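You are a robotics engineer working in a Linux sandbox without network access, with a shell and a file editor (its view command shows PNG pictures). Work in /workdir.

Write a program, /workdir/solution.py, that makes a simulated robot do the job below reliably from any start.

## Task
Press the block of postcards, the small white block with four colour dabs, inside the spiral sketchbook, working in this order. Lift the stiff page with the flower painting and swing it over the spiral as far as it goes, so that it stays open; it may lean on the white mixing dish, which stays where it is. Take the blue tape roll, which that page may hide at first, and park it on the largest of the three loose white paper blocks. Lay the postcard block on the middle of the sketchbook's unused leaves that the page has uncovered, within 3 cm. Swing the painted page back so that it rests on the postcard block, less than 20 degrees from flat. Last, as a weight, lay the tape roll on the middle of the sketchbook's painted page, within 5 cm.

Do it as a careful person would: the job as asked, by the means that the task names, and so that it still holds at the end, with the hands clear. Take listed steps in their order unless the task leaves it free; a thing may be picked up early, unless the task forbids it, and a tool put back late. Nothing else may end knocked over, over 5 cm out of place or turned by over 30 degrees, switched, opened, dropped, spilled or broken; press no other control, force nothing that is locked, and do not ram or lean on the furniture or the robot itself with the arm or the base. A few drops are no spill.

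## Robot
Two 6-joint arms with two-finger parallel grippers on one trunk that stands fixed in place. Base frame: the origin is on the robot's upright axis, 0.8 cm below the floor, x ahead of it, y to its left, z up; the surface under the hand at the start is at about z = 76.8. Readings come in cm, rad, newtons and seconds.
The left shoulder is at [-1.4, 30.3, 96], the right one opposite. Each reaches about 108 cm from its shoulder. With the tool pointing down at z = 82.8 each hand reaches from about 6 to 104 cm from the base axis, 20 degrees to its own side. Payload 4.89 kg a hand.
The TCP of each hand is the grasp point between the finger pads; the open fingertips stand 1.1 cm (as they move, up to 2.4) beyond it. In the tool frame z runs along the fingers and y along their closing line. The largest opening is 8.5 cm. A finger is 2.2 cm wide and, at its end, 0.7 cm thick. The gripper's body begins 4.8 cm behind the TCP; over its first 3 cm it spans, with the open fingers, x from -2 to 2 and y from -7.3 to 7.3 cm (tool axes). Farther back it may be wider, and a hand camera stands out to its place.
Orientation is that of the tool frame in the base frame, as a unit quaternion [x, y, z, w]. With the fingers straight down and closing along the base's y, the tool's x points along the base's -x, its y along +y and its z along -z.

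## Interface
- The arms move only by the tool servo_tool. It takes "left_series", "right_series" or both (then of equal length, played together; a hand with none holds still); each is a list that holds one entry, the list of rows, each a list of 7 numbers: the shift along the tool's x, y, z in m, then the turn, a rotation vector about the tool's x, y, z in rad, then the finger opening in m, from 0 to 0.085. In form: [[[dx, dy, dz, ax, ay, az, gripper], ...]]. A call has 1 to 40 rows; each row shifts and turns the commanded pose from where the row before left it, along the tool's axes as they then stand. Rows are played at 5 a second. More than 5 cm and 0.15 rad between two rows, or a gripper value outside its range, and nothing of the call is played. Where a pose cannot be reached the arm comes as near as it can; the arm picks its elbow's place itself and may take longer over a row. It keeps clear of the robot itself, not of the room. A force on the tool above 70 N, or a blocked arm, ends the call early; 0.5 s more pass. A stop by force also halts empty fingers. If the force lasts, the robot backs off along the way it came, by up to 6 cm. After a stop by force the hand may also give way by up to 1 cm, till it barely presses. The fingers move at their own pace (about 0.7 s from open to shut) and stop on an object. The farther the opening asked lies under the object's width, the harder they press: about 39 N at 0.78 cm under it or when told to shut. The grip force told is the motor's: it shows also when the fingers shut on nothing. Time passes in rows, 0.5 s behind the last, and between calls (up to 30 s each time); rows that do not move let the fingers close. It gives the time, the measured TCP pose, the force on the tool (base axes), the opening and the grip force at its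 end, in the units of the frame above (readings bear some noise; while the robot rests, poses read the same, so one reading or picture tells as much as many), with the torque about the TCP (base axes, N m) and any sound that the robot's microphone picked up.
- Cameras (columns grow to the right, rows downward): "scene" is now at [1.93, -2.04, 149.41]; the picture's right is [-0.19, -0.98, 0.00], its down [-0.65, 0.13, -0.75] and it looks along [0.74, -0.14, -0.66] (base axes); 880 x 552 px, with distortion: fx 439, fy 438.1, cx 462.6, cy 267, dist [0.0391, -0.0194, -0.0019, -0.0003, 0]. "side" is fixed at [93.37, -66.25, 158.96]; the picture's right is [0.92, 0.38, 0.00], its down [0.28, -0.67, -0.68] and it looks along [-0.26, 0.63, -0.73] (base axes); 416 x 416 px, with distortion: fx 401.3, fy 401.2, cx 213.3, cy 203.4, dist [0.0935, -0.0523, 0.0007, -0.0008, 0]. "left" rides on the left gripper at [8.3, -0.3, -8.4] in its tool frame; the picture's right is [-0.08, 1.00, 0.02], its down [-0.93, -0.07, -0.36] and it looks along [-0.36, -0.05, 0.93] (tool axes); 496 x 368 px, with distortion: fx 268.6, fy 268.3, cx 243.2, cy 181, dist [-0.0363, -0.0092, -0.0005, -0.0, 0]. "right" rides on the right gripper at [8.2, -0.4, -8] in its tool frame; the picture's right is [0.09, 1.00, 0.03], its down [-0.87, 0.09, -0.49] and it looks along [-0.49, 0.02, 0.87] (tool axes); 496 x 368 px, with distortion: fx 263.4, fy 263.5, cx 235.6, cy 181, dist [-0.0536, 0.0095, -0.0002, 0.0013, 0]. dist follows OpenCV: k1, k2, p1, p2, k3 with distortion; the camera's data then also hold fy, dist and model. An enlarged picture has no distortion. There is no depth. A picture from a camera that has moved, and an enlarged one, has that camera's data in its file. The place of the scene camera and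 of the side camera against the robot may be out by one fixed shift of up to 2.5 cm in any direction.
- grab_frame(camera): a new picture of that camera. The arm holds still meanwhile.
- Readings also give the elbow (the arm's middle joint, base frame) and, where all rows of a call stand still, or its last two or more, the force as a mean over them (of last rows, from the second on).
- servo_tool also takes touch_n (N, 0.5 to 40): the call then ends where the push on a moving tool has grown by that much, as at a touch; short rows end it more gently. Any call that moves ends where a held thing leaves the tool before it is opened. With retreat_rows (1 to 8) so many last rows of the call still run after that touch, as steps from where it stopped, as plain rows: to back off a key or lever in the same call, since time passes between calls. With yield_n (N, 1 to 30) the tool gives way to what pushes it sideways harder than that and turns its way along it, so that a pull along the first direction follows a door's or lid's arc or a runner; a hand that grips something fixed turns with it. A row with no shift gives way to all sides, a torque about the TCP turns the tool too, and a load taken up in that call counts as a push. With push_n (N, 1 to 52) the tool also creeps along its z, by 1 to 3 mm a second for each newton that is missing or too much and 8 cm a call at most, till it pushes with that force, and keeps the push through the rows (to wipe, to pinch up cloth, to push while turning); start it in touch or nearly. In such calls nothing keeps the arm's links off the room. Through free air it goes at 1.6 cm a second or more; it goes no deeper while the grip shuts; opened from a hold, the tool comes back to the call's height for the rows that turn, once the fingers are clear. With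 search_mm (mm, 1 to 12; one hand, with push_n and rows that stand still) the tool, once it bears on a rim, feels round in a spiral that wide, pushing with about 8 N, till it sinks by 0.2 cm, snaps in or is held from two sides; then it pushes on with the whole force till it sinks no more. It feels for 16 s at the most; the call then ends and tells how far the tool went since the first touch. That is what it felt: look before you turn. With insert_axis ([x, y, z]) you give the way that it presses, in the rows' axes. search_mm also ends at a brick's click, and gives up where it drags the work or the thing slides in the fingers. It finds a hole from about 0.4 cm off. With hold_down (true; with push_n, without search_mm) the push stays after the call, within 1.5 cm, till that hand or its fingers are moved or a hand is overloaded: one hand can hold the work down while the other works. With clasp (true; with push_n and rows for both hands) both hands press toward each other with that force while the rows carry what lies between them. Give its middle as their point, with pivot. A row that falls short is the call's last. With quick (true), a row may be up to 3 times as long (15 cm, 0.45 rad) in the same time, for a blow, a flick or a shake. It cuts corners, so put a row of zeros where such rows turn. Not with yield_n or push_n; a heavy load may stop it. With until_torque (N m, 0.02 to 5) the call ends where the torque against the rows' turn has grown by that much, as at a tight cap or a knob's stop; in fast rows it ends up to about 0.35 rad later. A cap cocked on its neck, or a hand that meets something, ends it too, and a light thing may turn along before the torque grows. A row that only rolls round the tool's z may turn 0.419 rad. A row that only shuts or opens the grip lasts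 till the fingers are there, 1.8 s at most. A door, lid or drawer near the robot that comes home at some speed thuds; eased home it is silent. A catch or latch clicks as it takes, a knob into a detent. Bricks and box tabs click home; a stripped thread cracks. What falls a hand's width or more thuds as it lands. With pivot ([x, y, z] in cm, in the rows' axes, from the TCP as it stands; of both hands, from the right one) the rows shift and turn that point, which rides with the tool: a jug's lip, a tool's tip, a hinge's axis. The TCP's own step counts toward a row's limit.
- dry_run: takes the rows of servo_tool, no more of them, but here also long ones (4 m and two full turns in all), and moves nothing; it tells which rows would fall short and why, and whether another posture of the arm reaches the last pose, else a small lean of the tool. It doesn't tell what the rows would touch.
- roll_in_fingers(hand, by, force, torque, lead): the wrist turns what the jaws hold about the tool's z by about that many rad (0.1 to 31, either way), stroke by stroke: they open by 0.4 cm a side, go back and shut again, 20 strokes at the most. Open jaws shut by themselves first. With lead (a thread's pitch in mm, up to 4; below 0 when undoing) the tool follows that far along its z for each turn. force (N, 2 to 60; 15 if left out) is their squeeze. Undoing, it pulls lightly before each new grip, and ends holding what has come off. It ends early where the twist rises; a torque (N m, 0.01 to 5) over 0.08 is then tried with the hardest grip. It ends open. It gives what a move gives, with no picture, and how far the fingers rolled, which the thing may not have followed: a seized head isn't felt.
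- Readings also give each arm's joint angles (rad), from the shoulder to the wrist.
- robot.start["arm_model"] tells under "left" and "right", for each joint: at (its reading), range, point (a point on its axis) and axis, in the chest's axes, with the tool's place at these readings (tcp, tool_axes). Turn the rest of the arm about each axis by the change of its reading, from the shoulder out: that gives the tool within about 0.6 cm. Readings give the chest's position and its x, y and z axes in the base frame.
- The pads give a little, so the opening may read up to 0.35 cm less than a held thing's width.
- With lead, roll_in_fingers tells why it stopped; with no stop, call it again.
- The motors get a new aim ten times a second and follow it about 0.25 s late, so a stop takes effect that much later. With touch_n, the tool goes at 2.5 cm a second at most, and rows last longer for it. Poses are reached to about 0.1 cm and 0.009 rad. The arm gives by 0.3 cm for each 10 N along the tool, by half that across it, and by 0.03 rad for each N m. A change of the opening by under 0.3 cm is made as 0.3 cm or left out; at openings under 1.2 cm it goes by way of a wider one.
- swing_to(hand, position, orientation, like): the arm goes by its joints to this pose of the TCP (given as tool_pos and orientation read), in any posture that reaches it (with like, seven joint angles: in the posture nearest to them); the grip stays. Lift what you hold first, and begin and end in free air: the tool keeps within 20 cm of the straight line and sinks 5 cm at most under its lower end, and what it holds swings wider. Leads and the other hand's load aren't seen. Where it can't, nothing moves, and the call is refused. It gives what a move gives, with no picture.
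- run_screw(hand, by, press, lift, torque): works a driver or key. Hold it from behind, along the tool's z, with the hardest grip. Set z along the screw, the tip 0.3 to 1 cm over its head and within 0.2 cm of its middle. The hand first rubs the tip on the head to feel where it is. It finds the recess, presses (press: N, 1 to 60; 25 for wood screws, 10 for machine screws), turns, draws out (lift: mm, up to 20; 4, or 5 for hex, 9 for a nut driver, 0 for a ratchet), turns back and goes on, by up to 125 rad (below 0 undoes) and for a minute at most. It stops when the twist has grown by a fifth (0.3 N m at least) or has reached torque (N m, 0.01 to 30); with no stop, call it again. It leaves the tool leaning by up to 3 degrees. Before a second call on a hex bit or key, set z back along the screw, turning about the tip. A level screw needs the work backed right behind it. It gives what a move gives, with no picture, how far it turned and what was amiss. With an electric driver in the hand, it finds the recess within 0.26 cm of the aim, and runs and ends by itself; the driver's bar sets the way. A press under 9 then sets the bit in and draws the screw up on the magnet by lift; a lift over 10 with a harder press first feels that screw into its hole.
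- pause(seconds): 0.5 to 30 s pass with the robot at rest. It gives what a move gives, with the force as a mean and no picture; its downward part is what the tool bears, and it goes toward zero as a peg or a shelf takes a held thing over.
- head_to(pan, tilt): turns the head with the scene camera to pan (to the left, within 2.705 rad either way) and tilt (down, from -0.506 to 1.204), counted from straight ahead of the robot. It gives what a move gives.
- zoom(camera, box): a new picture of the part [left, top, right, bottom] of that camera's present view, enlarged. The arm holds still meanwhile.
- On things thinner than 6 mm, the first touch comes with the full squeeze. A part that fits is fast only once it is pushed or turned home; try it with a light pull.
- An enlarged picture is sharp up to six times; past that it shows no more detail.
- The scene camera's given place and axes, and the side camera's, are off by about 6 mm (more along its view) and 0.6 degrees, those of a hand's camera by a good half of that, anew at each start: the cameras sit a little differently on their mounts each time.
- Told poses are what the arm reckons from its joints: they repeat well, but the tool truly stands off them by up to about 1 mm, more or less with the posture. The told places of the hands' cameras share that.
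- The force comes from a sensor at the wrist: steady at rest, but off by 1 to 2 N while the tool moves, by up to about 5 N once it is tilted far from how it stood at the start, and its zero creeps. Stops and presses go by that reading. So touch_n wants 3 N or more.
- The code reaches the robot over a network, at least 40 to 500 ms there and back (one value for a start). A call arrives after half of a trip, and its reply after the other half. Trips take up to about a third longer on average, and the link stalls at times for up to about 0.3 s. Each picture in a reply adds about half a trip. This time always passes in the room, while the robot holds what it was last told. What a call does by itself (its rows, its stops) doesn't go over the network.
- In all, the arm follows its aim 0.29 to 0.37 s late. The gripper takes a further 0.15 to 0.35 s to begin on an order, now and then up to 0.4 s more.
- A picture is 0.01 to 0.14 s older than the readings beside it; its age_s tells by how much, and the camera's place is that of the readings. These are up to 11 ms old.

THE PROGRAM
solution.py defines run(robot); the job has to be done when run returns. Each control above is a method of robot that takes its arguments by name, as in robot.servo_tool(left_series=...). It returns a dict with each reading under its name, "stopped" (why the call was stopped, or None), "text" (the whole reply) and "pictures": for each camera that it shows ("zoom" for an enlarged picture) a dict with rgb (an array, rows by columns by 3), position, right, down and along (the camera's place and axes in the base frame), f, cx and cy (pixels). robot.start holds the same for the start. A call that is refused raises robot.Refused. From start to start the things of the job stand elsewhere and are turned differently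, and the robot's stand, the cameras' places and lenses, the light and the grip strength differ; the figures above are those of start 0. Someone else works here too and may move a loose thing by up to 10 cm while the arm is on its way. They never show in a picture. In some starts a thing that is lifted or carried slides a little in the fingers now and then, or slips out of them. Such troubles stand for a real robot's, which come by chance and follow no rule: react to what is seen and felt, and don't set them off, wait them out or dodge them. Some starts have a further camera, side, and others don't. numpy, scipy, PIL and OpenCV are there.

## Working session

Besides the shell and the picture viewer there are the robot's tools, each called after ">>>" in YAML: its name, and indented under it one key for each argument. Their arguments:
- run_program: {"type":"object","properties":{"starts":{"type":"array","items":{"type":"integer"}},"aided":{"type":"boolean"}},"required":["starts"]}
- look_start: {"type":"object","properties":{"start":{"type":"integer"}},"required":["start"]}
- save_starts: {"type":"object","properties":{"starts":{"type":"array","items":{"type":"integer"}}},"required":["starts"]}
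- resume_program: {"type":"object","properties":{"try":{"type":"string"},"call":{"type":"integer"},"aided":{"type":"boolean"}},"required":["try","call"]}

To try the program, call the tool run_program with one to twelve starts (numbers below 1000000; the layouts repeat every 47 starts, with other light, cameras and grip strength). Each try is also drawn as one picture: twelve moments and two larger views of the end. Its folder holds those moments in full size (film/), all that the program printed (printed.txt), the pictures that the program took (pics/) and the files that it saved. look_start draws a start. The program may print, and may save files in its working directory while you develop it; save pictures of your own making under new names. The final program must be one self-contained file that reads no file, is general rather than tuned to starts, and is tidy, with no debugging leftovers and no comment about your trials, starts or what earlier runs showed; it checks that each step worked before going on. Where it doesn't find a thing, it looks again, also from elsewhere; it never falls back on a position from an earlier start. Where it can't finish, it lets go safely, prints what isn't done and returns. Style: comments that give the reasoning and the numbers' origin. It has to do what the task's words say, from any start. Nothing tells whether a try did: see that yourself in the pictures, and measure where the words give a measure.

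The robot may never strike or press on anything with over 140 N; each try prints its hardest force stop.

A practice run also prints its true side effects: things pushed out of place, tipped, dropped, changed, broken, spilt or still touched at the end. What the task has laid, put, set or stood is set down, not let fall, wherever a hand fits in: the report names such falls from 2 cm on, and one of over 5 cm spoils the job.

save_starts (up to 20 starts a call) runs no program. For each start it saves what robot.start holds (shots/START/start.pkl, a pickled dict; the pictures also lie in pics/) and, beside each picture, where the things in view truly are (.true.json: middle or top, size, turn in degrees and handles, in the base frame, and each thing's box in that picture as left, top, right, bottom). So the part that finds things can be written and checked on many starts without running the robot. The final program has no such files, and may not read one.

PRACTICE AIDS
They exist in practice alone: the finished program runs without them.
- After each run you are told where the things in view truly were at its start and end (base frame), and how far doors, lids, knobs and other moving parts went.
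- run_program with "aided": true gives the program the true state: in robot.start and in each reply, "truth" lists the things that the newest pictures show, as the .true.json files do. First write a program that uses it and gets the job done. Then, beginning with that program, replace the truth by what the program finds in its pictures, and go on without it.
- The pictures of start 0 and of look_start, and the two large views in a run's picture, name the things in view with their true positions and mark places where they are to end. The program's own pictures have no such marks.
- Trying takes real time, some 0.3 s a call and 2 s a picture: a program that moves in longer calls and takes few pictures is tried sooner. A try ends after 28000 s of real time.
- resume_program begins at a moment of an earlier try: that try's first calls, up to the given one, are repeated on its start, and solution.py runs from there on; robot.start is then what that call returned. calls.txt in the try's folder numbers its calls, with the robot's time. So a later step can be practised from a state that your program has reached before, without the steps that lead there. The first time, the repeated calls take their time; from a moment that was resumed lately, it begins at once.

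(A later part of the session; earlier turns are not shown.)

```bash
cd /workdir && cat solution.py | sed -n 481,960p
```

```text
        before, after, posture = (hanging, lying, LEVEL) if level else (lying, hanging, HANGING)
        self.travel(before, place[2] - 15)
        self.read(self.robot.swing_to(hand=self.hand, position=place.tolist(),
                                      orientation=Rotation.from_matrix(after.axes).as_quat().tolist(),
                                      like=self.solve(after, posture).tolist()))
        self.level = level

    def look_pose(self, point, distance, axes):
        """The pose that shows a point in the middle of the part of the picture that the fingers leave free."""
        sight = turn(V_AXIS, -17) @ UP
        return Pose(point - axes @ (self.eye + distance * sight), axes, WIDE)

    def view(self):
        """A new view of the hand's camera, with the fingers masked."""
        half = self.opening / 2
        outline = [(half - 0.4, 2.8), (half + 1.6, 2.8), (half - 0.4, -4.0), (7.8, -4.0)]
        fingers = [self.position + np.array([[x, side * y, z] for x in (-1.8, 1.8) for y, z in outline]) @ self.axes.T
                   for side in (-1, 1)]
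        return View(self.robot.grab_frame(camera=self.hand)["pictures"][self.hand], fingers)


# --------------------------------------------------------------------------------- hands on things

def fork_pose(book, angle, opening=None):
    """The jaws round the page's near edge, with the page at this angle lying on the lower finger.

    The fingers slant in at 45 degrees, 2 cm deep and 18 cm from the hinge.  A flat page crosses the gap
    aslant and needs it wide; near upright the gap is narrow, so that the page has no room to flop over.
    """
    axes = attitude(book.heading, 45, np.clip(90 - angle, -80, 80))
    edge = page_frame(book, angle).point(-PAGE_LENGTH / 2, -18.0)
    opening = opening or 3.0 + 4.0 * abs(np.cos(np.radians(angle)))
    return tip_pose(edge + 2.8 * axes[:, 2], axes, opening, finger=-np.clip((90 - angle) / 25, -1, 1))


def wall_pose(place, axes, side, opening=0.0):
    """The jaws astride the left (+1) or right (-1) wall of a roll at this place, as deep as they go."""
    axes = place.axes @ turn(UP, -place.heading) @ axes
    wall = place.point(0, 0, 0.15) + side * (TAPE_RADIUS - TAPE_WALL / 2) * axes[:, 1]
    # A tilted finger, 2.2 cm wide, stands on its rear corner; its tip's middle is higher and further on.
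    ahead = axes[:, 2] * [1, 1, 0]
    return tip_pose(wall + ahead + 1.1 * np.linalg.norm(ahead) * UP, axes, TAPE_WALL)._replace(opening=opening)


def lip_pose(cards, u, w, pitch, opening=0.0):
    """Fingers one over the other, sloping down by pitch, with the lower tip at (u, w) in a block's frame."""
    return tip_pose(cards.point(u, 0, w), attitude(cards.heading, 90 - pitch, -90), opening, finger=1)


def hook_poses(cards, half):
    """Over a block's overhanging end, down in front of it, in under it, and up clear of the table.

    The first two are steep, which keeps the wrist off the robot's own shoulder.
    """
    return [lip_pose(cards, -half - 1.0, 10.0, 38, 4.5), lip_pose(cards, -half - 2.2, -1.5, 38, 4.5),
            lip_pose(cards, PINCH - 0.4, -1.5, 22, 4.5), lip_pose(cards, PINCH, 2.0, 22, 3.5)]


def squared(cards, heading):
    """A block's frame turned by quarters to about this heading, and half its length that way."""
    quarters = round(wrap(cards.heading - heading) / 90)
    return Frame(cards.origin, wrap(cards.heading - 90 * quarters)), POSTCARD[quarters % 2] / 2


# ----------------------------------------------------------------------------------------- the job

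class Job:
    """Each step looks first and returns True if its goal holds.  If not, it acts and is run again."""

    def __init__(self, robot):
        self.robot = robot
        self.left, self.right = Arm(robot, "left"), Arm(robot, "right")
        self.table = TABLE_ABOUT    # the height of the table's top
        self.edge = None            # a frame on its near edge
        self.angle = None           # the page's angle from shut
        self.places = {}            # for each kind of thing, where it was last seen or put
        self.view = None            # the last close look

    # Looking

    def retire(self, arm):
        arm.flip(level=False)
        if np.linalg.norm(arm.position - arm.rest.position) > 1.0:
            arm.travel(arm.rest, self.table + CRUISE)

    def clear_hands(self):
        self.retire(self.left)
        self.retire(self.right)
        return True

    def overview(self):
        """The working part of the table through the head's camera, with both arms out of the way."""
        self.clear_hands()
        self.robot.head_to(pan=0.0, tilt=0.83)
        lens = self.robot.start["pictures"]["scene"]
        middle = np.array(lens["rgb"].shape[1::-1]) / 2
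        half = middle * min(0.56 * lens["f"] / middle[0], 0.99)     # 29 degrees to either side
        box = np.r_[middle - half, middle + half].astype(int).tolist()
        return View(self.robot.zoom(camera="scene", box=box)["pictures"]["zoom"])

    def look(self, point, distance, axes=None):
        """A view of a point through the right hand's camera, from further off if the arm is too short."""
        arm = self.right
        self.retire(self.left)
        arm.flip(level=False)
        for span in (distance, distance + 12, distance + 24):
            for tool in ([] if axes is None else [axes]) + arm.attitudes(point):
                pose = arm.look_pose(point, span, tool)
                if arm.reaches([pose]):
                    arm.travel(pose, self.table + CRUISE)
                    return arm.view()
        raise Mishap("the place to look at is out of reach")

    def ground(self, kind, point):
        """The frame of the surface on which a thing would lie at this point."""
        spot = np.r_[point[:2], self.table]
        if kind in (CARDS, TAPE):
            book = self.places[BOOK]
            u, v, _ = book.local(spot)
            if abs(u) < PAGE_LENGTH / 2 and -COVER[1] < v < 0:
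                if self.angle < 90:
                    spot[2] = page_frame(book, self.angle).point(u, v)[2]
                    return Frame(spot, book.heading, self.angle)
                return Frame(spot + LEAVES_TOP * UP)
            if self.places[LARGE].gap(LARGE_BLOCK, spot) < 0:
                return Frame(spot + LARGE_BLOCK[2] * UP)
        return Frame(spot)

    def find(self, view, kind, near, reach):
        # A leaf is as wide as the large block is long, and could pass for it.
        return find(view, kind, near, reach, self.places.get(BOOK) if kind is LARGE else None)

    def leads(self, kind):
        """Ever wider looks for a thing; each gives a rough place, or None."""
        last = self.places.get(kind)
        if last:
            yield last
            near = self.ground(kind, last.origin).origin
            yield self.find(self.look(near, 48), kind, near, 25)
        middle = np.array([WORK_MIDDLE, 0.0, self.table])
        yield self.find(self.overview(), kind, middle, 45)
        for offset in ((-14, -16, 0), (14, -16, 0), (14, 16, 0), (-14, 16, 0)):
            yield self.find(self.look(middle + offset, 55), kind, middle + offset, 30)

    def locate(self, kind):
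        """A thing's place, from a close look with the thing in the middle of the picture."""
        for number, place in enumerate(self.leads(kind)):
            for _ in range(3):
                if place is None:
                    break
                aim = self.ground(kind, place.origin).origin
                # Seen aslant, the page shows its edge, and a block whose rim is faint shows its dark sides.
                slant = attitude(place.heading, 28) if kind is BOOK else attitude(0, 15) if number % 2 else None
                self.view = self.look(aim, kind.distance, slant)
                place = self.find(self.view, kind, aim, 13)
                if place and apart(place.origin, aim) < kind.distance / 10:
                    self.places[kind] = place
                    return place
        raise GiveUp(f"the {kind.name} is nowhere to be seen")

    def see_page(self):
        """Look at the sketchbook for its place and the page's angle."""
        book = self.locate(BOOK)
        angle = find_page_angle(self.view, book)
        if angle is None:
            angle = find_page_angle(self.look(book.origin, 45, attitude(book.heading, 40)), book)
        if angle is None:
            raise Mishap("the page's edge does not show")
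        self.angle = angle
        return book

    def survey(self):
        """Find the things roughly, then the table's height by a light touch on the large block."""
        view = self.overview()
        for kind in (BOOK, LARGE, CARDS):
            self.places[kind] = self.find(view, kind, np.array([WORK_MIDDLE, 0.0, self.table]), 45)
        arm = self.right
        block = self.locate(LARGE)
        arm.go(tip_pose(block.point(0, 0, LARGE_BLOCK[2] + 3.0), attitude(0), 4.5))
        if not arm.feel_down(7.0):
            raise Mishap("nothing was felt where the table should be")
        touched = arm.tips
        if self.locate(LARGE).gap(LARGE_BLOCK, touched) > -1.0:
            raise Mishap("the large block was not under the fingers")
        self.table = touched[2] - LARGE_BLOCK[2]
        return True

    # The page

    def turn_page(self, book, end):
        """Carry the page round its hinge and let it slide off the finger onto what it is to rest on."""
        # Starting 3 degrees early puts the page's edge midway between the fingertips.  Within 10 degrees
        # of flat the lower one would scrape the book.
        start = np.clip(self.angle - 3 * np.sign(end - self.angle), 10, 170)
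        arc = [fork_pose(book, angle) for angle in np.linspace(start, end, int(abs(end - start) / 5) + 2)]
        # Wide open at the end, the upper finger cannot press a page that has come to rest early.
        arc[-1] = fork_pose(book, end, WIDE)
        arm, other = (self.right, self.left) if self.right.reaches(arc) else (self.left, self.right)
        back = -5.0 * book.axes[:, 0]
        self.retire(other)
        arm.travel(shifted(arc[0], back), self.table + CRUISE)
        try:
            arm.go(*arc, step=2.0, touch_n=10)
        finally:
            arm.move(shifted(arm.pose, back), step=0.5)

    def open_page(self):
        book = self.see_page()
        if self.angle > 135:        # so far over, it has sunk onto the dish by its own weight
            self.places.setdefault(TAPE, Frame(book.point(0, -LEAF_MIDDLE)))    # the first place to look for it
            return True
        self.turn_page(book, 160)
        return False

    def close_page(self):
        book = self.see_page()
        if self.angle < 20:
            return True
        self.turn_page(book, 10)
        return False

    # The tape roll

    def check_hold(self, kind, thickness):
        if abs(self.right.opening - thickness) > 0.55:
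            raise Mishap(f"the {kind.name} is not in the fingers")

    def bring_tape(self, goal):
        """Lay the roll on the goal's frame.  Returns True if it lay there already."""
        arm, book = self.right, self.places[BOOK]
        tape = self.ground(TAPE, self.locate(TAPE).origin)
        if apart(tape.origin, goal.origin) < 2.5:
            return True
        u, v, _ = book.local(tape.origin)
        if self.angle < 90 and -TAPE_RADIUS < u + PAGE_LENGTH / 2 < 1.5 and -COVER[1] < v < 0:
            self.pull_tape_flat(Frame(book.point(u, v), book.heading))
            return False
        # The outer finger has to miss both the spiral on the left and the paint box on the right.
        side = 1 if v < -LEAF_MIDDLE - 2 else -1
        farther = max(tape.origin, goal.origin, key=lambda point: apart(point, arm.shoulder))
        axes = arm.easiest(farther, lambda tool: [shifted(wall_pose(end, tool, side), 5 * UP) for end in (tape, goal)])
        if axes is None:
            self.draw_tape_nearer(tape)
        else:
            self.grasp_tape(tape, axes, side)
            self.carry_tape(tape, goal, axes, side)
        return False

    def pull_tape_flat(self, tape):
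        """Hook into the hole of a roll that leans on the shut page's edge, and pull it onto the table."""
        arm, pull = self.right, -7.0 * tape.axes[:, 0]
        # 2 cm before the roll's middle, the fingers pass between its near wall and the page.
        arm.hover(tape.point(-2.0, 0, 7.0), pull, opening=1.5)
        arm.feel_down(6.2)
        arm.go(shifted(arm.pose, pull), step=0.5, touch_n=8)

    def draw_tape_nearer(self, tape):
        """Slide a roll that is too far off for a grasp 6 cm nearer, by the top of its near wall."""
        arm = self.right
        inward = (arm.shoulder - tape.origin) * [1, 1, 0] / apart(arm.shoulder, tape.origin)
        arm.touch(tape.point(0, 0, TAPE_HEIGHT) + (TAPE_RADIUS - TAPE_WALL) * inward, 6 * inward, opening=1.5)
        arm.drag(6 * inward)

    def grasp_tape(self, tape, axes, side):
        arm = self.right
        grasp = wall_pose(tape, axes, side, opening=5.2)
        arm.go(shifted(grasp, 3.0 * UP))
        arm.feel_down(6.0)
        if arm.position[2] > grasp.position[2] + TAPE_HEIGHT / 2:
            raise Mishap("a finger came down on top of the tape roll")
        arm.go(shifted(arm.pose, 0.5 * UP))     # in closing, the fingers reach 0.35 cm further
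        arm.grip(0.0)
        self.check_hold(TAPE, TAPE_WALL)

    def carry_tape(self, tape, goal, axes, side):
        arm, book = self.right, self.places[BOOK]
        # The way leads round the near end of the spiral and the open page.  It runs just so high that a
        # roll that slips falls clear of the fingers, and is not swept along against other things.
        front = -PAGE_LENGTH / 2 - TAPE_RADIUS - 3.0
        corners = [Frame(book.point(min(u, front), v)) for u, v, _ in book.local(np.array([tape.origin, goal.origin]))]
        way = [shifted(wall_pose(place, axes, side), max(3.0, self.table + 4.4 - place.origin[2]) * UP)
               for place in (tape, corners[0], Frame(corners[1].origin, goal.heading, goal.slope), goal)]
        try:
            arm.go(way[0], step=1.2)
            arm.go(*way[1:], step=3.0)
            self.check_hold(TAPE, TAPE_WALL)
        finally:
            self.places[TAPE] = Frame(arm.tips - side * TAPE_RADIUS * arm.axes[:, 1])
        arm.feel_down(6.0)
        arm.grip(4.5)
        arm.go(shifted(arm.pose, 4.0 * UP), step=1.5)

    def park_tape(self):
        if not self.bring_tape(self.ground(TAPE, self.places[LARGE].origin)):
            return False
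        return apart(self.locate(LARGE).origin, self.places[TAPE].origin) < 3.0     # the block is still under it

    def weigh_page(self):
        book = self.see_page()
        if self.angle >= 20:
            raise Mishap("the page does not lie flat")
        return self.bring_tape(self.ground(TAPE, book.point(0, -LEAF_MIDDLE)))

    # The postcard block

    def slide(self, cards, goal):
        """One stroke toward the goal, so short that the fingertips don't creep off the block's top."""
        arm = self.right
        shift = (goal - cards.origin) * [1, 1, 0]
        # Pressing beyond the middle keeps the fingers over the table when the block overhangs.
        ahead, stroke = 2.0, 14.0
        # Pressed onto the sketchbook's edge, the block would take the book along.  So it is slid till its
        # middle is at that edge, and from there on pressed at its near end, which stands on the table.
        onto_book = self.places[BOOK].local(cards.origin)[0] + COVER[0] / 2
        off_book = onto_book < -POSTCARD[0] / 2
        if onto_book > 2.5:
            stroke = min(stroke, onto_book)
        elif not off_book:
            ahead = 2.0 - POSTCARD[0] / 2
        shift *= min(1.0, stroke / np.linalg.norm(shift), 6.0 / max(abs(shift @ cards.axes[:, 1]), 1.0))
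        spot = cards.point(0, 0, POSTCARD[2]) + ahead * self.edge.axes[:, 0] - 0.1 * shift
        arm.touch(spot, shift, opening=5.0)
        # A block that has been moved since the last look could be swept off the table.
        if off_book and not dabs_show(arm.view(), cards):
            raise Mishap("the postcard block is not under the fingers as it was seen")
        arm.drag(shift)
        self.places[CARDS] = Frame(cards.origin + 0.9 * shift, cards.heading)

    def find_edge(self, cards):
        """Look for the table's near edge, working from the postcard block toward the robot."""
        near = Frame(np.r_[cards.origin[:2], self.table], self.places[BOOK].heading)
        for back in (14, 28, 4, 42):
            aim = Frame(near.point(-back, 0), near.heading)
            rough = find_table_edge(self.look(aim.origin, 45), aim, 15)
            # The close look is taken just as those at the block are, so that the camera's error cancels.
            edge = rough and find_table_edge(self.look(rough.point(INSET, 0), CARDS.distance), rough, 3)
            if edge:
                return edge
        raise GiveUp("the table's edge is nowhere to be seen")

    def is_free(self, cards, passed, margin):
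        """Whether the block, slid through these points, keeps this margin to its neighbours, or what it has."""
        outline = cards.outline(POSTCARD) - cards.origin
        beside_large = [self.places[LARGE].gap(LARGE_BLOCK, point + outline) for point in passed]
        # Level with the book, it has the spiral on one side and the paint box on the other.
        u, v, _ = self.places[BOOK].local(passed).T
        lane = LEAF_MIDDLE - POSTCARD[1] / 2 - np.abs(v + LEAF_MIDDLE)
        in_lane = np.where(u > -(COVER[0] + POSTCARD[0]) / 2, lane, np.inf)
        return all(min(gaps) > min(margin, gaps[0] - 0.1) for gaps in (beside_large, in_lane))

    def way_to_edge(self, cards):
        """Where to slide the block next: toward the nearest spot of the edge at which the hand gets under it."""
        edge = self.edge
        facing, half = squared(cards, edge.heading)
        u, v, _ = edge.local(cards.origin)
        # Only where there is no other way may the block graze a neighbour.
        for margin, aside in product((1.5, -1.0), sorted(range(-24, 25, 2), key=abs)):
            spot = edge.point(INSET, v + aside)
            # Less than 4 cm right of the robot's middle, the wrist may meet the trunk.
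            if spot[1] > -4.0 or not self.right.reaches(hook_poses(Frame(spot, facing.heading), half), LEVEL):
                continue
            for back in (np.inf, 14, 7, 0):         # straight there, or ever more sharply aside at first
                bend = edge.point(max(u - back, INSET), v + aside)
                if self.is_free(cards, polyline([cards.origin, bend, spot]), margin):
                    return bend
        raise GiveUp("the postcard block has no free way to the table's edge")

    def slide_to_edge(self, cards):
        """Slide the block until its near end stands out over the table's edge.  Returns its place."""
        for _ in range(10):
            goal = self.way_to_edge(cards)
            along, across, _ = np.abs((goal - cards.origin) @ self.edge.axes)
            if along < 0.6 and across < 1.0:
                return cards
            self.slide(cards, goal)
            cards = self.locate(CARDS)
        raise Mishap("the postcard block does not slide")

    def pinch_cards(self, cards):
        """Lift the overhanging end on the lower finger and shut the jaws.  Returns what squared() does."""
        arm = self.right
        facing, half = squared(cards, self.edge.heading)
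        arm.flip(level=True)
        arm.go(hook_poses(facing, half)[0])
        now = self.find(arm.view(), CARDS, cards.origin, 6)
        if now is None or apart(now.origin, cards.origin) > 2.5:
            raise Mishap("the postcard block is no longer at the edge")
        # Turned on its side the camera errs another way, so the mean of both looks is better than either.
        facing = Frame((cards.origin + now.origin) / 2, facing.heading)
        _, before, under, raised = hook_poses(facing, half)
        arm.go(shifted(before, 4.0 * UP))
        arm.go(before, under, raised, step=0.5, touch_n=8)
        arm.grip(0.0)
        self.check_hold(CARDS, POSTCARD[2])
        return facing, half

    def carry_cards(self, facing, half):
        """Carry the pinched block from the edge to the middle of the leaves and lay it down."""
        arm, book = self.right, self.places[BOOK]
        # Shutting the jaws has pushed the block 0.4 cm ahead.
        goal = Frame(book.point(-0.4, -LEAF_MIDDLE), book.heading)
        # It enters the book squarely, between the spiral and the paint box.
        lane = np.clip(book.local(facing.origin)[1], -LEAF_MIDDLE - 4, -LEAF_MIDDLE)
        gate = Frame(book.point(-COVER[0] / 2 - half - 1, lane), book.heading)
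        way = [Frame(facing.point(4, 0), facing.heading), gate, goal]
        # With the lower tip 6 cm up, the knuckle and the block's drooping far end both clear the leaves
        # by 1 cm.  The parked roll, where it is in the way, asks for 2.3 cm more.
        passed = polyline([place.origin for place in way])
        height = 6.0 if min(apart(point, self.places[TAPE].origin) for point in passed) > 12.5 else 8.3
        try:
            # A block that slips out is pushed ahead for the half second that the hand takes to stop.
            # At 4 cm a second it cannot shove the light sketchbook by more than 2 cm.
            arm.go(*[lip_pose(place, PINCH, height, 12) for place in way], step=0.8)
            self.check_hold(CARDS, POSTCARD[2])
        finally:
            self.places[CARDS] = Frame(arm.tips - PINCH * goal.axes[:, 0])
        # The far end touches down first.  Then the jaws open, and the lower finger, ever steeper to keep
        # the knuckle up, sinks with the near end and slips out from under it.
        arm.move(lip_pose(goal, PINCH, LEAVES_TOP + 4.0, 20), step=0.5, touch_n=6)
        arm.move(lip_pose(goal, PINCH, LEAVES_TOP + 2.4, 21, 3.0), step=0.5)
        arm.go(*[lip_pose(goal, u, LEAVES_TOP + 1.1, 28, 3.0) for u in (PINCH - 0.4, -half - 2.5)],
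               step=0.5, touch_n=10)

    def lay_cards(self):
        if not self.open_page():                    # which also finds the book anew, should it have been nudged
            return False
        middle = self.places[BOOK].point(0, -LEAF_MIDDLE)
        cards = self.locate(CARDS)
        if apart(cards.origin, middle) < 2.2:       # 3 cm are allowed, less the camera's error
            return True
        if self.edge is None:
            self.edge = self.find_edge(cards)
            cards = self.locate(CARDS)
        # A block that has fallen short is fetched back too: slid forward, it can take the sketchbook along.
        self.carry_cards(*self.pinch_cards(self.slide_to_edge(cards)))
        return False

    # Keeping on

    def let_go(self):
        """Set down whatever is still held, open the fingers, and draw them out from under it."""
        arm = self.right
        if arm.asked == 0.0:
            if arm.opening > 0.3:
                arm.feel_down(max(arm.tips[2] - self.table - 0.5, 0.0))
            arm.grip(4.5)
        if arm.level:
            arm.move(shifted(arm.pose, -5.0 * arm.axes[:, 2] * [1, 1, 0]), step=0.5)

    def achieve(self, step):
        for _ in range(10):
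            try:
                if step():
                    return
            except (Mishap, self.robot.Refused) as mishap:
                print(f"Once more, because {mishap}.")
                self.let_go()
        raise GiveUp("ten attempts did not do it")


def run(robot):
    job = Job(robot)
    steps = [(job.survey, "finding the things"),
             (job.open_page, "opening the painted page"),
             (job.park_tape, "parking the tape roll on the large block"),
             (job.lay_cards, "laying the postcard block on the leaves"),
             (job.close_page, "swinging the page back"),
             (job.weigh_page, "laying the tape roll on the page"),
             (job.clear_hands, "taking the hands away")]
    try:
        while steps:
            job.achieve(steps[0][0])
            steps.pop(0)
        print("The postcard block is pressed in the sketchbook, under the tape roll.")
    except GiveUp as reason:
        print(f"Stopped: {reason}.  Not done: {', '.join(words for _, words in steps)}.")
        with suppress(Mishap, robot.Refused):
            job.let_go()
            job.clear_hands()
```

View /workdir/runs/036_start221/film.png

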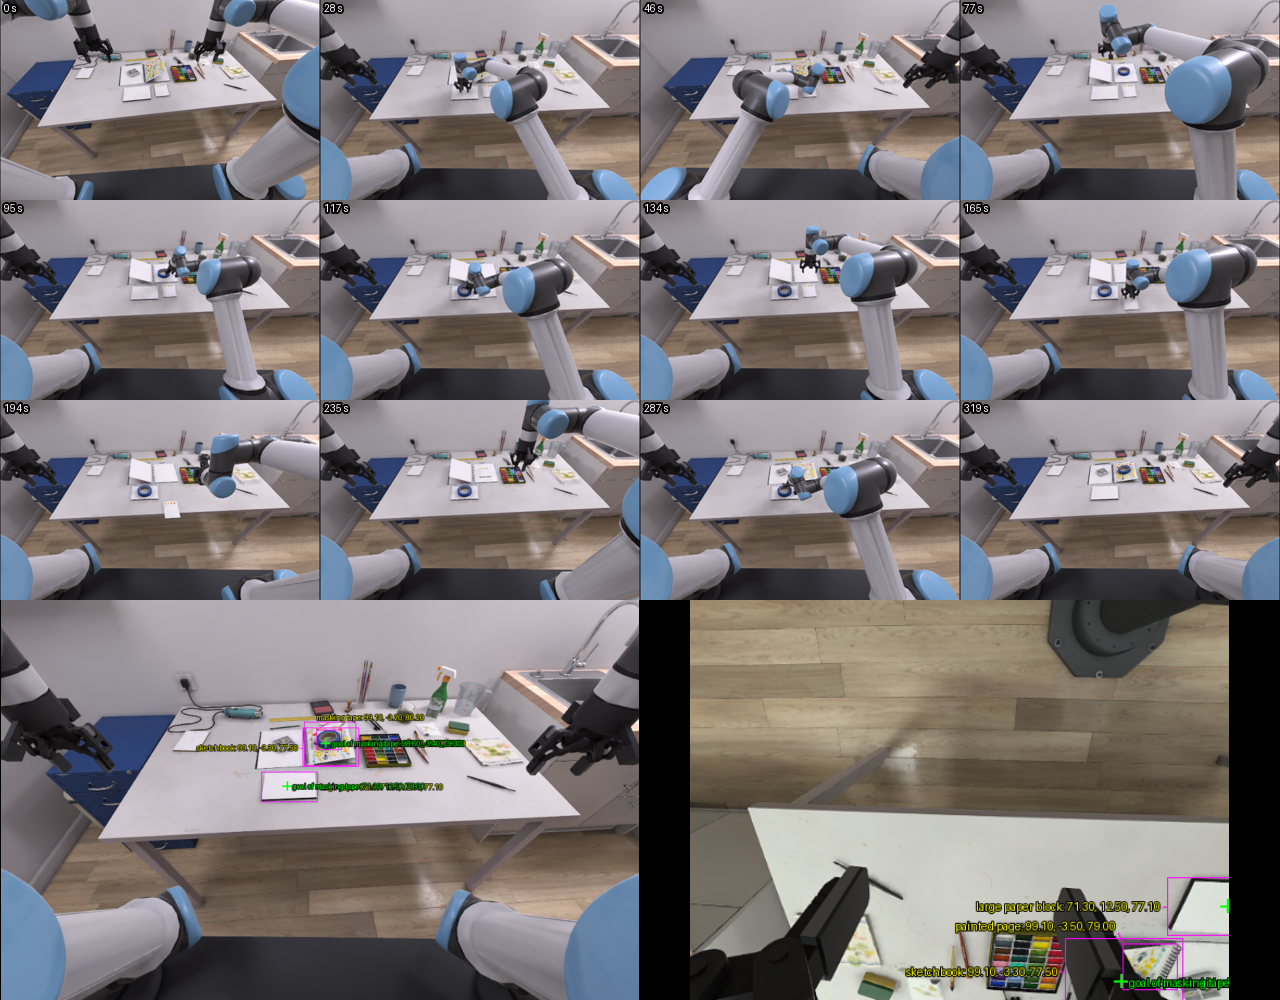

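```bash
cd /workdir && ls runs/036_start221/pics runs/036_start221/film; for s in 204 227; do echo == $s; cat runs/036_start$s/printed.txt; ls runs/036_start$s/pics | grep png | tr '\n' ' '; done; cmp solution.py runs/036_start221/solution.py && echo same
```

```text
runs/036_start221/film:
00_0s.png
01_28s.png
02_46s.png
03_77s.png
04_95s.png
05_117s.png
06_134s.png
07_165s.png
08_194s.png
09_235s.png
10_287s.png
11_319s.png

runs/036_start221/pics:
000_left.json
000_left.png
000_right.json
000_right.png
000_scene.json
000_scene.png
000_side.json
000_side.png
005_zoom.json
005_zoom.png
008_right.json
008_right.png
013_right.json
013_right.png
016_right.json
016_right.png
027_right.json
027_right.png
030_right.json
030_right.png
042_right.json
042_right.png
044_right.json
044_right.png
058_right.json
058_right.png
061_right.json
061_right.png
063_right.json
063_right.png
066_right.json
066_right.png
068_right.json
068_right.png
070_right.json
070_right.png
073_right.json
073_right.png
076_right.json
076_right.png
081_right.json
081_right.png
085_right.json
085_right.png
090_right.json
090_right.png
093_right.json
093_right.png
098_right.json
098_right.png
103_right.json
103_right.png
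118_right.json
118_right.png
120_right.json
120_right.png
122_right.json
122_right.png
129_right.json
129_right.png
131_right.json
131_right.png
133_right.json
133_right.png
146_right.json
146_right.png
148_right.json
148_right.png
== 204
Once more, because the tape roll is not in the fingers.
The postcard block is pressed in the sketchbook, under the tape roll.
000_left.png 000_right.png 000_scene.png 000_side.png 005_zoom.png 008_right.png 013_right.png 016_right.png 023_right.png 025_right.png 034_right.png 037_right.png 051_right.png 054_right.png 056_right.png 059_right.png 061_right.png 064_right.png 066_right.png 070_right.png 075_right.png 078_right.png 083_right.png 088_right.png 104_right.png 106_right.png 108_right.png 115_right.png 117_right.png 120_right.png 132_right.png 134_right.png == 227
Once more, because the tape roll is not in the fingers.
The postcard block is pressed in the sketchbook, under the tape roll.
000_left.png 000_right.png 000_scene.png 000_side.png 005_zoom.png 008_right.png 013_right.png 016_right.png 027_right.png 030_right.png 040_right.png 042_right.png 050_right.png 053_right.png 067_right.png 069_right.png 072_right.png 074_right.png 077_right.png 079_right.png 081_right.png 085_right.png 090_right.png 094_right.png 098_right.png 103_right.png 118_right.png 120_right.png 122_right.png 131_right.png 134_right.png 136_right.png 148_right.png 150_right.png same
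```

```bash
cd /workdir && python3 -c "
from PIL import Image, ImageDraw
rows=[('221',['027','030','042','044']),('204',['120','132','134','117']),('227',['030','040','042','050'])]
rows=[('221',['027','030','042','044']),('204',['034','037','051','054']),('204',['108','115','117','120']),('227',['030','040','042','050']),('227',['122','131','134','136'])]
W,H=372,276
im=Image.new('RGB',(4*W,len(rows)*H))
for r,(s,ns) in enumerate(rows):
    for c,n in enumerate(ns):
        p=Image.open(f'runs/036_start{s}/pics/{n}_right.png').convert('RGB').resize((W,H))
        ImageDraw.Draw(p).text((4,4),f'{s} {n}',fill=(255,0,0))
        im.paste(p,(c*W,r*H))
im.save('/workdir/dev/incidents036.png')
"; for s in 204 227; do echo == $s; cat runs/036_start$s/calls.txt | awk '{printf "%s:%s:%s ", $1,$2,substr($4,1,2)}'; echo; done
```

```text
== 204
1:2.7:se 2:5.4:se 3:6.6:he 4:6.7:zo 5:20.1:se 6:20.2:gr 7:23.2:se 8:27.9:se 9:30.4:se 10:30.5:gr 11:34.0:se 12:34.0:gr 13:38.4:se 14:56.5:se 15:59.2:se 16:62.8:se 17:62.9:gr 18:66.7:se 19:66.7:gr 20:68.3:se 21:72.4:se 22:73.3:se 23:75.1:se 24:76.7:se 25:79.0:se 26:79.1:gr 27:80.9:se 28:81.0:gr 29:82.7:se 30:86.7:se 31:87.6:se 32:89.1:se 33:90.5:se 34:94.0:se 35:97.8:se 36:99.3:se 37:100.7:se 38:102.6:se 39:102.7:gr 40:104.9:se 41:105.0:gr 42:108.1:se 43:108.2:gr 44:111.7:se 45:111.8:gr 46:115.2:se 47:115.3:gr 48:117.7:se 49:117.8:gr 50:119.5:se 51:119.6:gr 52:121.6:se 53:124.7:se 54:124.8:gr 55:127.9:se 56:129.7:se 57:131.4:se 58:131.5:gr 59:133.5:se 60:136.7:se 61:136.8:gr 62:138.8:se 63:140.5:se 64:142.9:se 65:143.0:gr 66:145.8:se 67:150.5:sw 68:152.6:se 69:152.7:gr 70:154.3:se 71:159.8:se 72:161.1:se 73:169.9:se 74:173.8:se 75:174.9:se 76:176.7:se 77:180.2:se 78:183.8:se 79:188.6:sw 80:191.3:se 81:191.4:gr 82:195.1:se 83:195.2:gr 84:198.6:se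 85:198.7:gr 86:203.3:se 87:223.2:se 88:226.2:se 89:230.1:se 90:230.2:gr 91:232.5:se 92:232.6:gr 93:235.8:se 94:235.9:gr 95:237.9:se 96:241.8:se 97:242.7:se 98:244.2:se 99:245.6:se 100:249.7:se 101:253.3:se 102:254.9:se 103:256.2:se 104:259.3:se 105:259.4:gr 106:262.8:se 107:262.9:gr 108:267.8:se 
== 227
1:2.7:se 2:5.6:se 3:7.0:he 4:7.3:zo 5:21.1:se 6:21.4:gr 7:24.8:se 8:29.0:se 9:31.8:se 10:32.2:gr 11:35.8:se 12:36.1:gr 13:42.0:se 14:47.4:se 15:65.6:se 16:68.6:se 17:73.0:se 18:77.8:se 19:78.1:gr 20:82.0:se 21:82.3:gr 22:84.2:se 23:88.5:se 24:89.7:se 25:91.7:se 26:93.5:se 27:95.9:se 28:96.2:gr 29:98.4:se 30:98.7:gr 31:101.2:se 32:104.0:se 33:107.6:se 34:109.5:se 35:111.8:se 36:112.1:gr 37:114.2:se 38:114.5:gr 39:116.5:se 40:120.6:se 41:121.8:se 42:123.6:se 43:125.2:se 44:129.4:se 45:133.2:se 46:135.0:se 47:136.6:se 48:139.6:se 49:139.9:gr 50:142.4:se 51:142.7:gr 52:146.3:se 53:146.6:gr 54:150.3:se 55:150.6:gr 56:154.2:se 57:154.5:gr 58:157.4:se 59:157.7:gr 60:160.0:se 61:160.3:gr 62:162.7:se 63:166.1:se 64:166.4:gr 65:171.8:se 66:173.8:se 67:175.8:se 68:176.1:gr 69:178.4:se 70:181.8:se 71:182.1:gr 72:185.3:se 73:187.3:se 74:190.0:se 75:190.3:gr 76:193.5:se 77:198.4:sw 78:200.8:se 79:201.1:gr 80:203.0:se 81:209.0:se 82:210.8:se 83:219.9:se 84:224.3:se 85:225.7:se 86:227.1:se 87:230.9:se 88:234.9:se 89:239.8:sw 90:243.0:se 91:243.3:gr 92:247.2:se 93:247.5:gr 94:251.0:se 95:251.3:gr 96:257.1:se 97:261.7:se 98:281.9:se 99:284.9:se 100:290.4:se 101:295.2:se 102:295.5:gr 103:298.2:se 104:298.5:gr 105:301.9:se 106:302.2:gr 107:305.0:se 108:309.0:se 109:310.2:se 110:312.2:se 111:313.8:se 112:317.8:se 113:321.3:se 114:323.1:se 115:324.7:se 116:328.1:se 117:328.4:gr 118:332.2:se 119:332.5:gr 120:338.0:se 
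```

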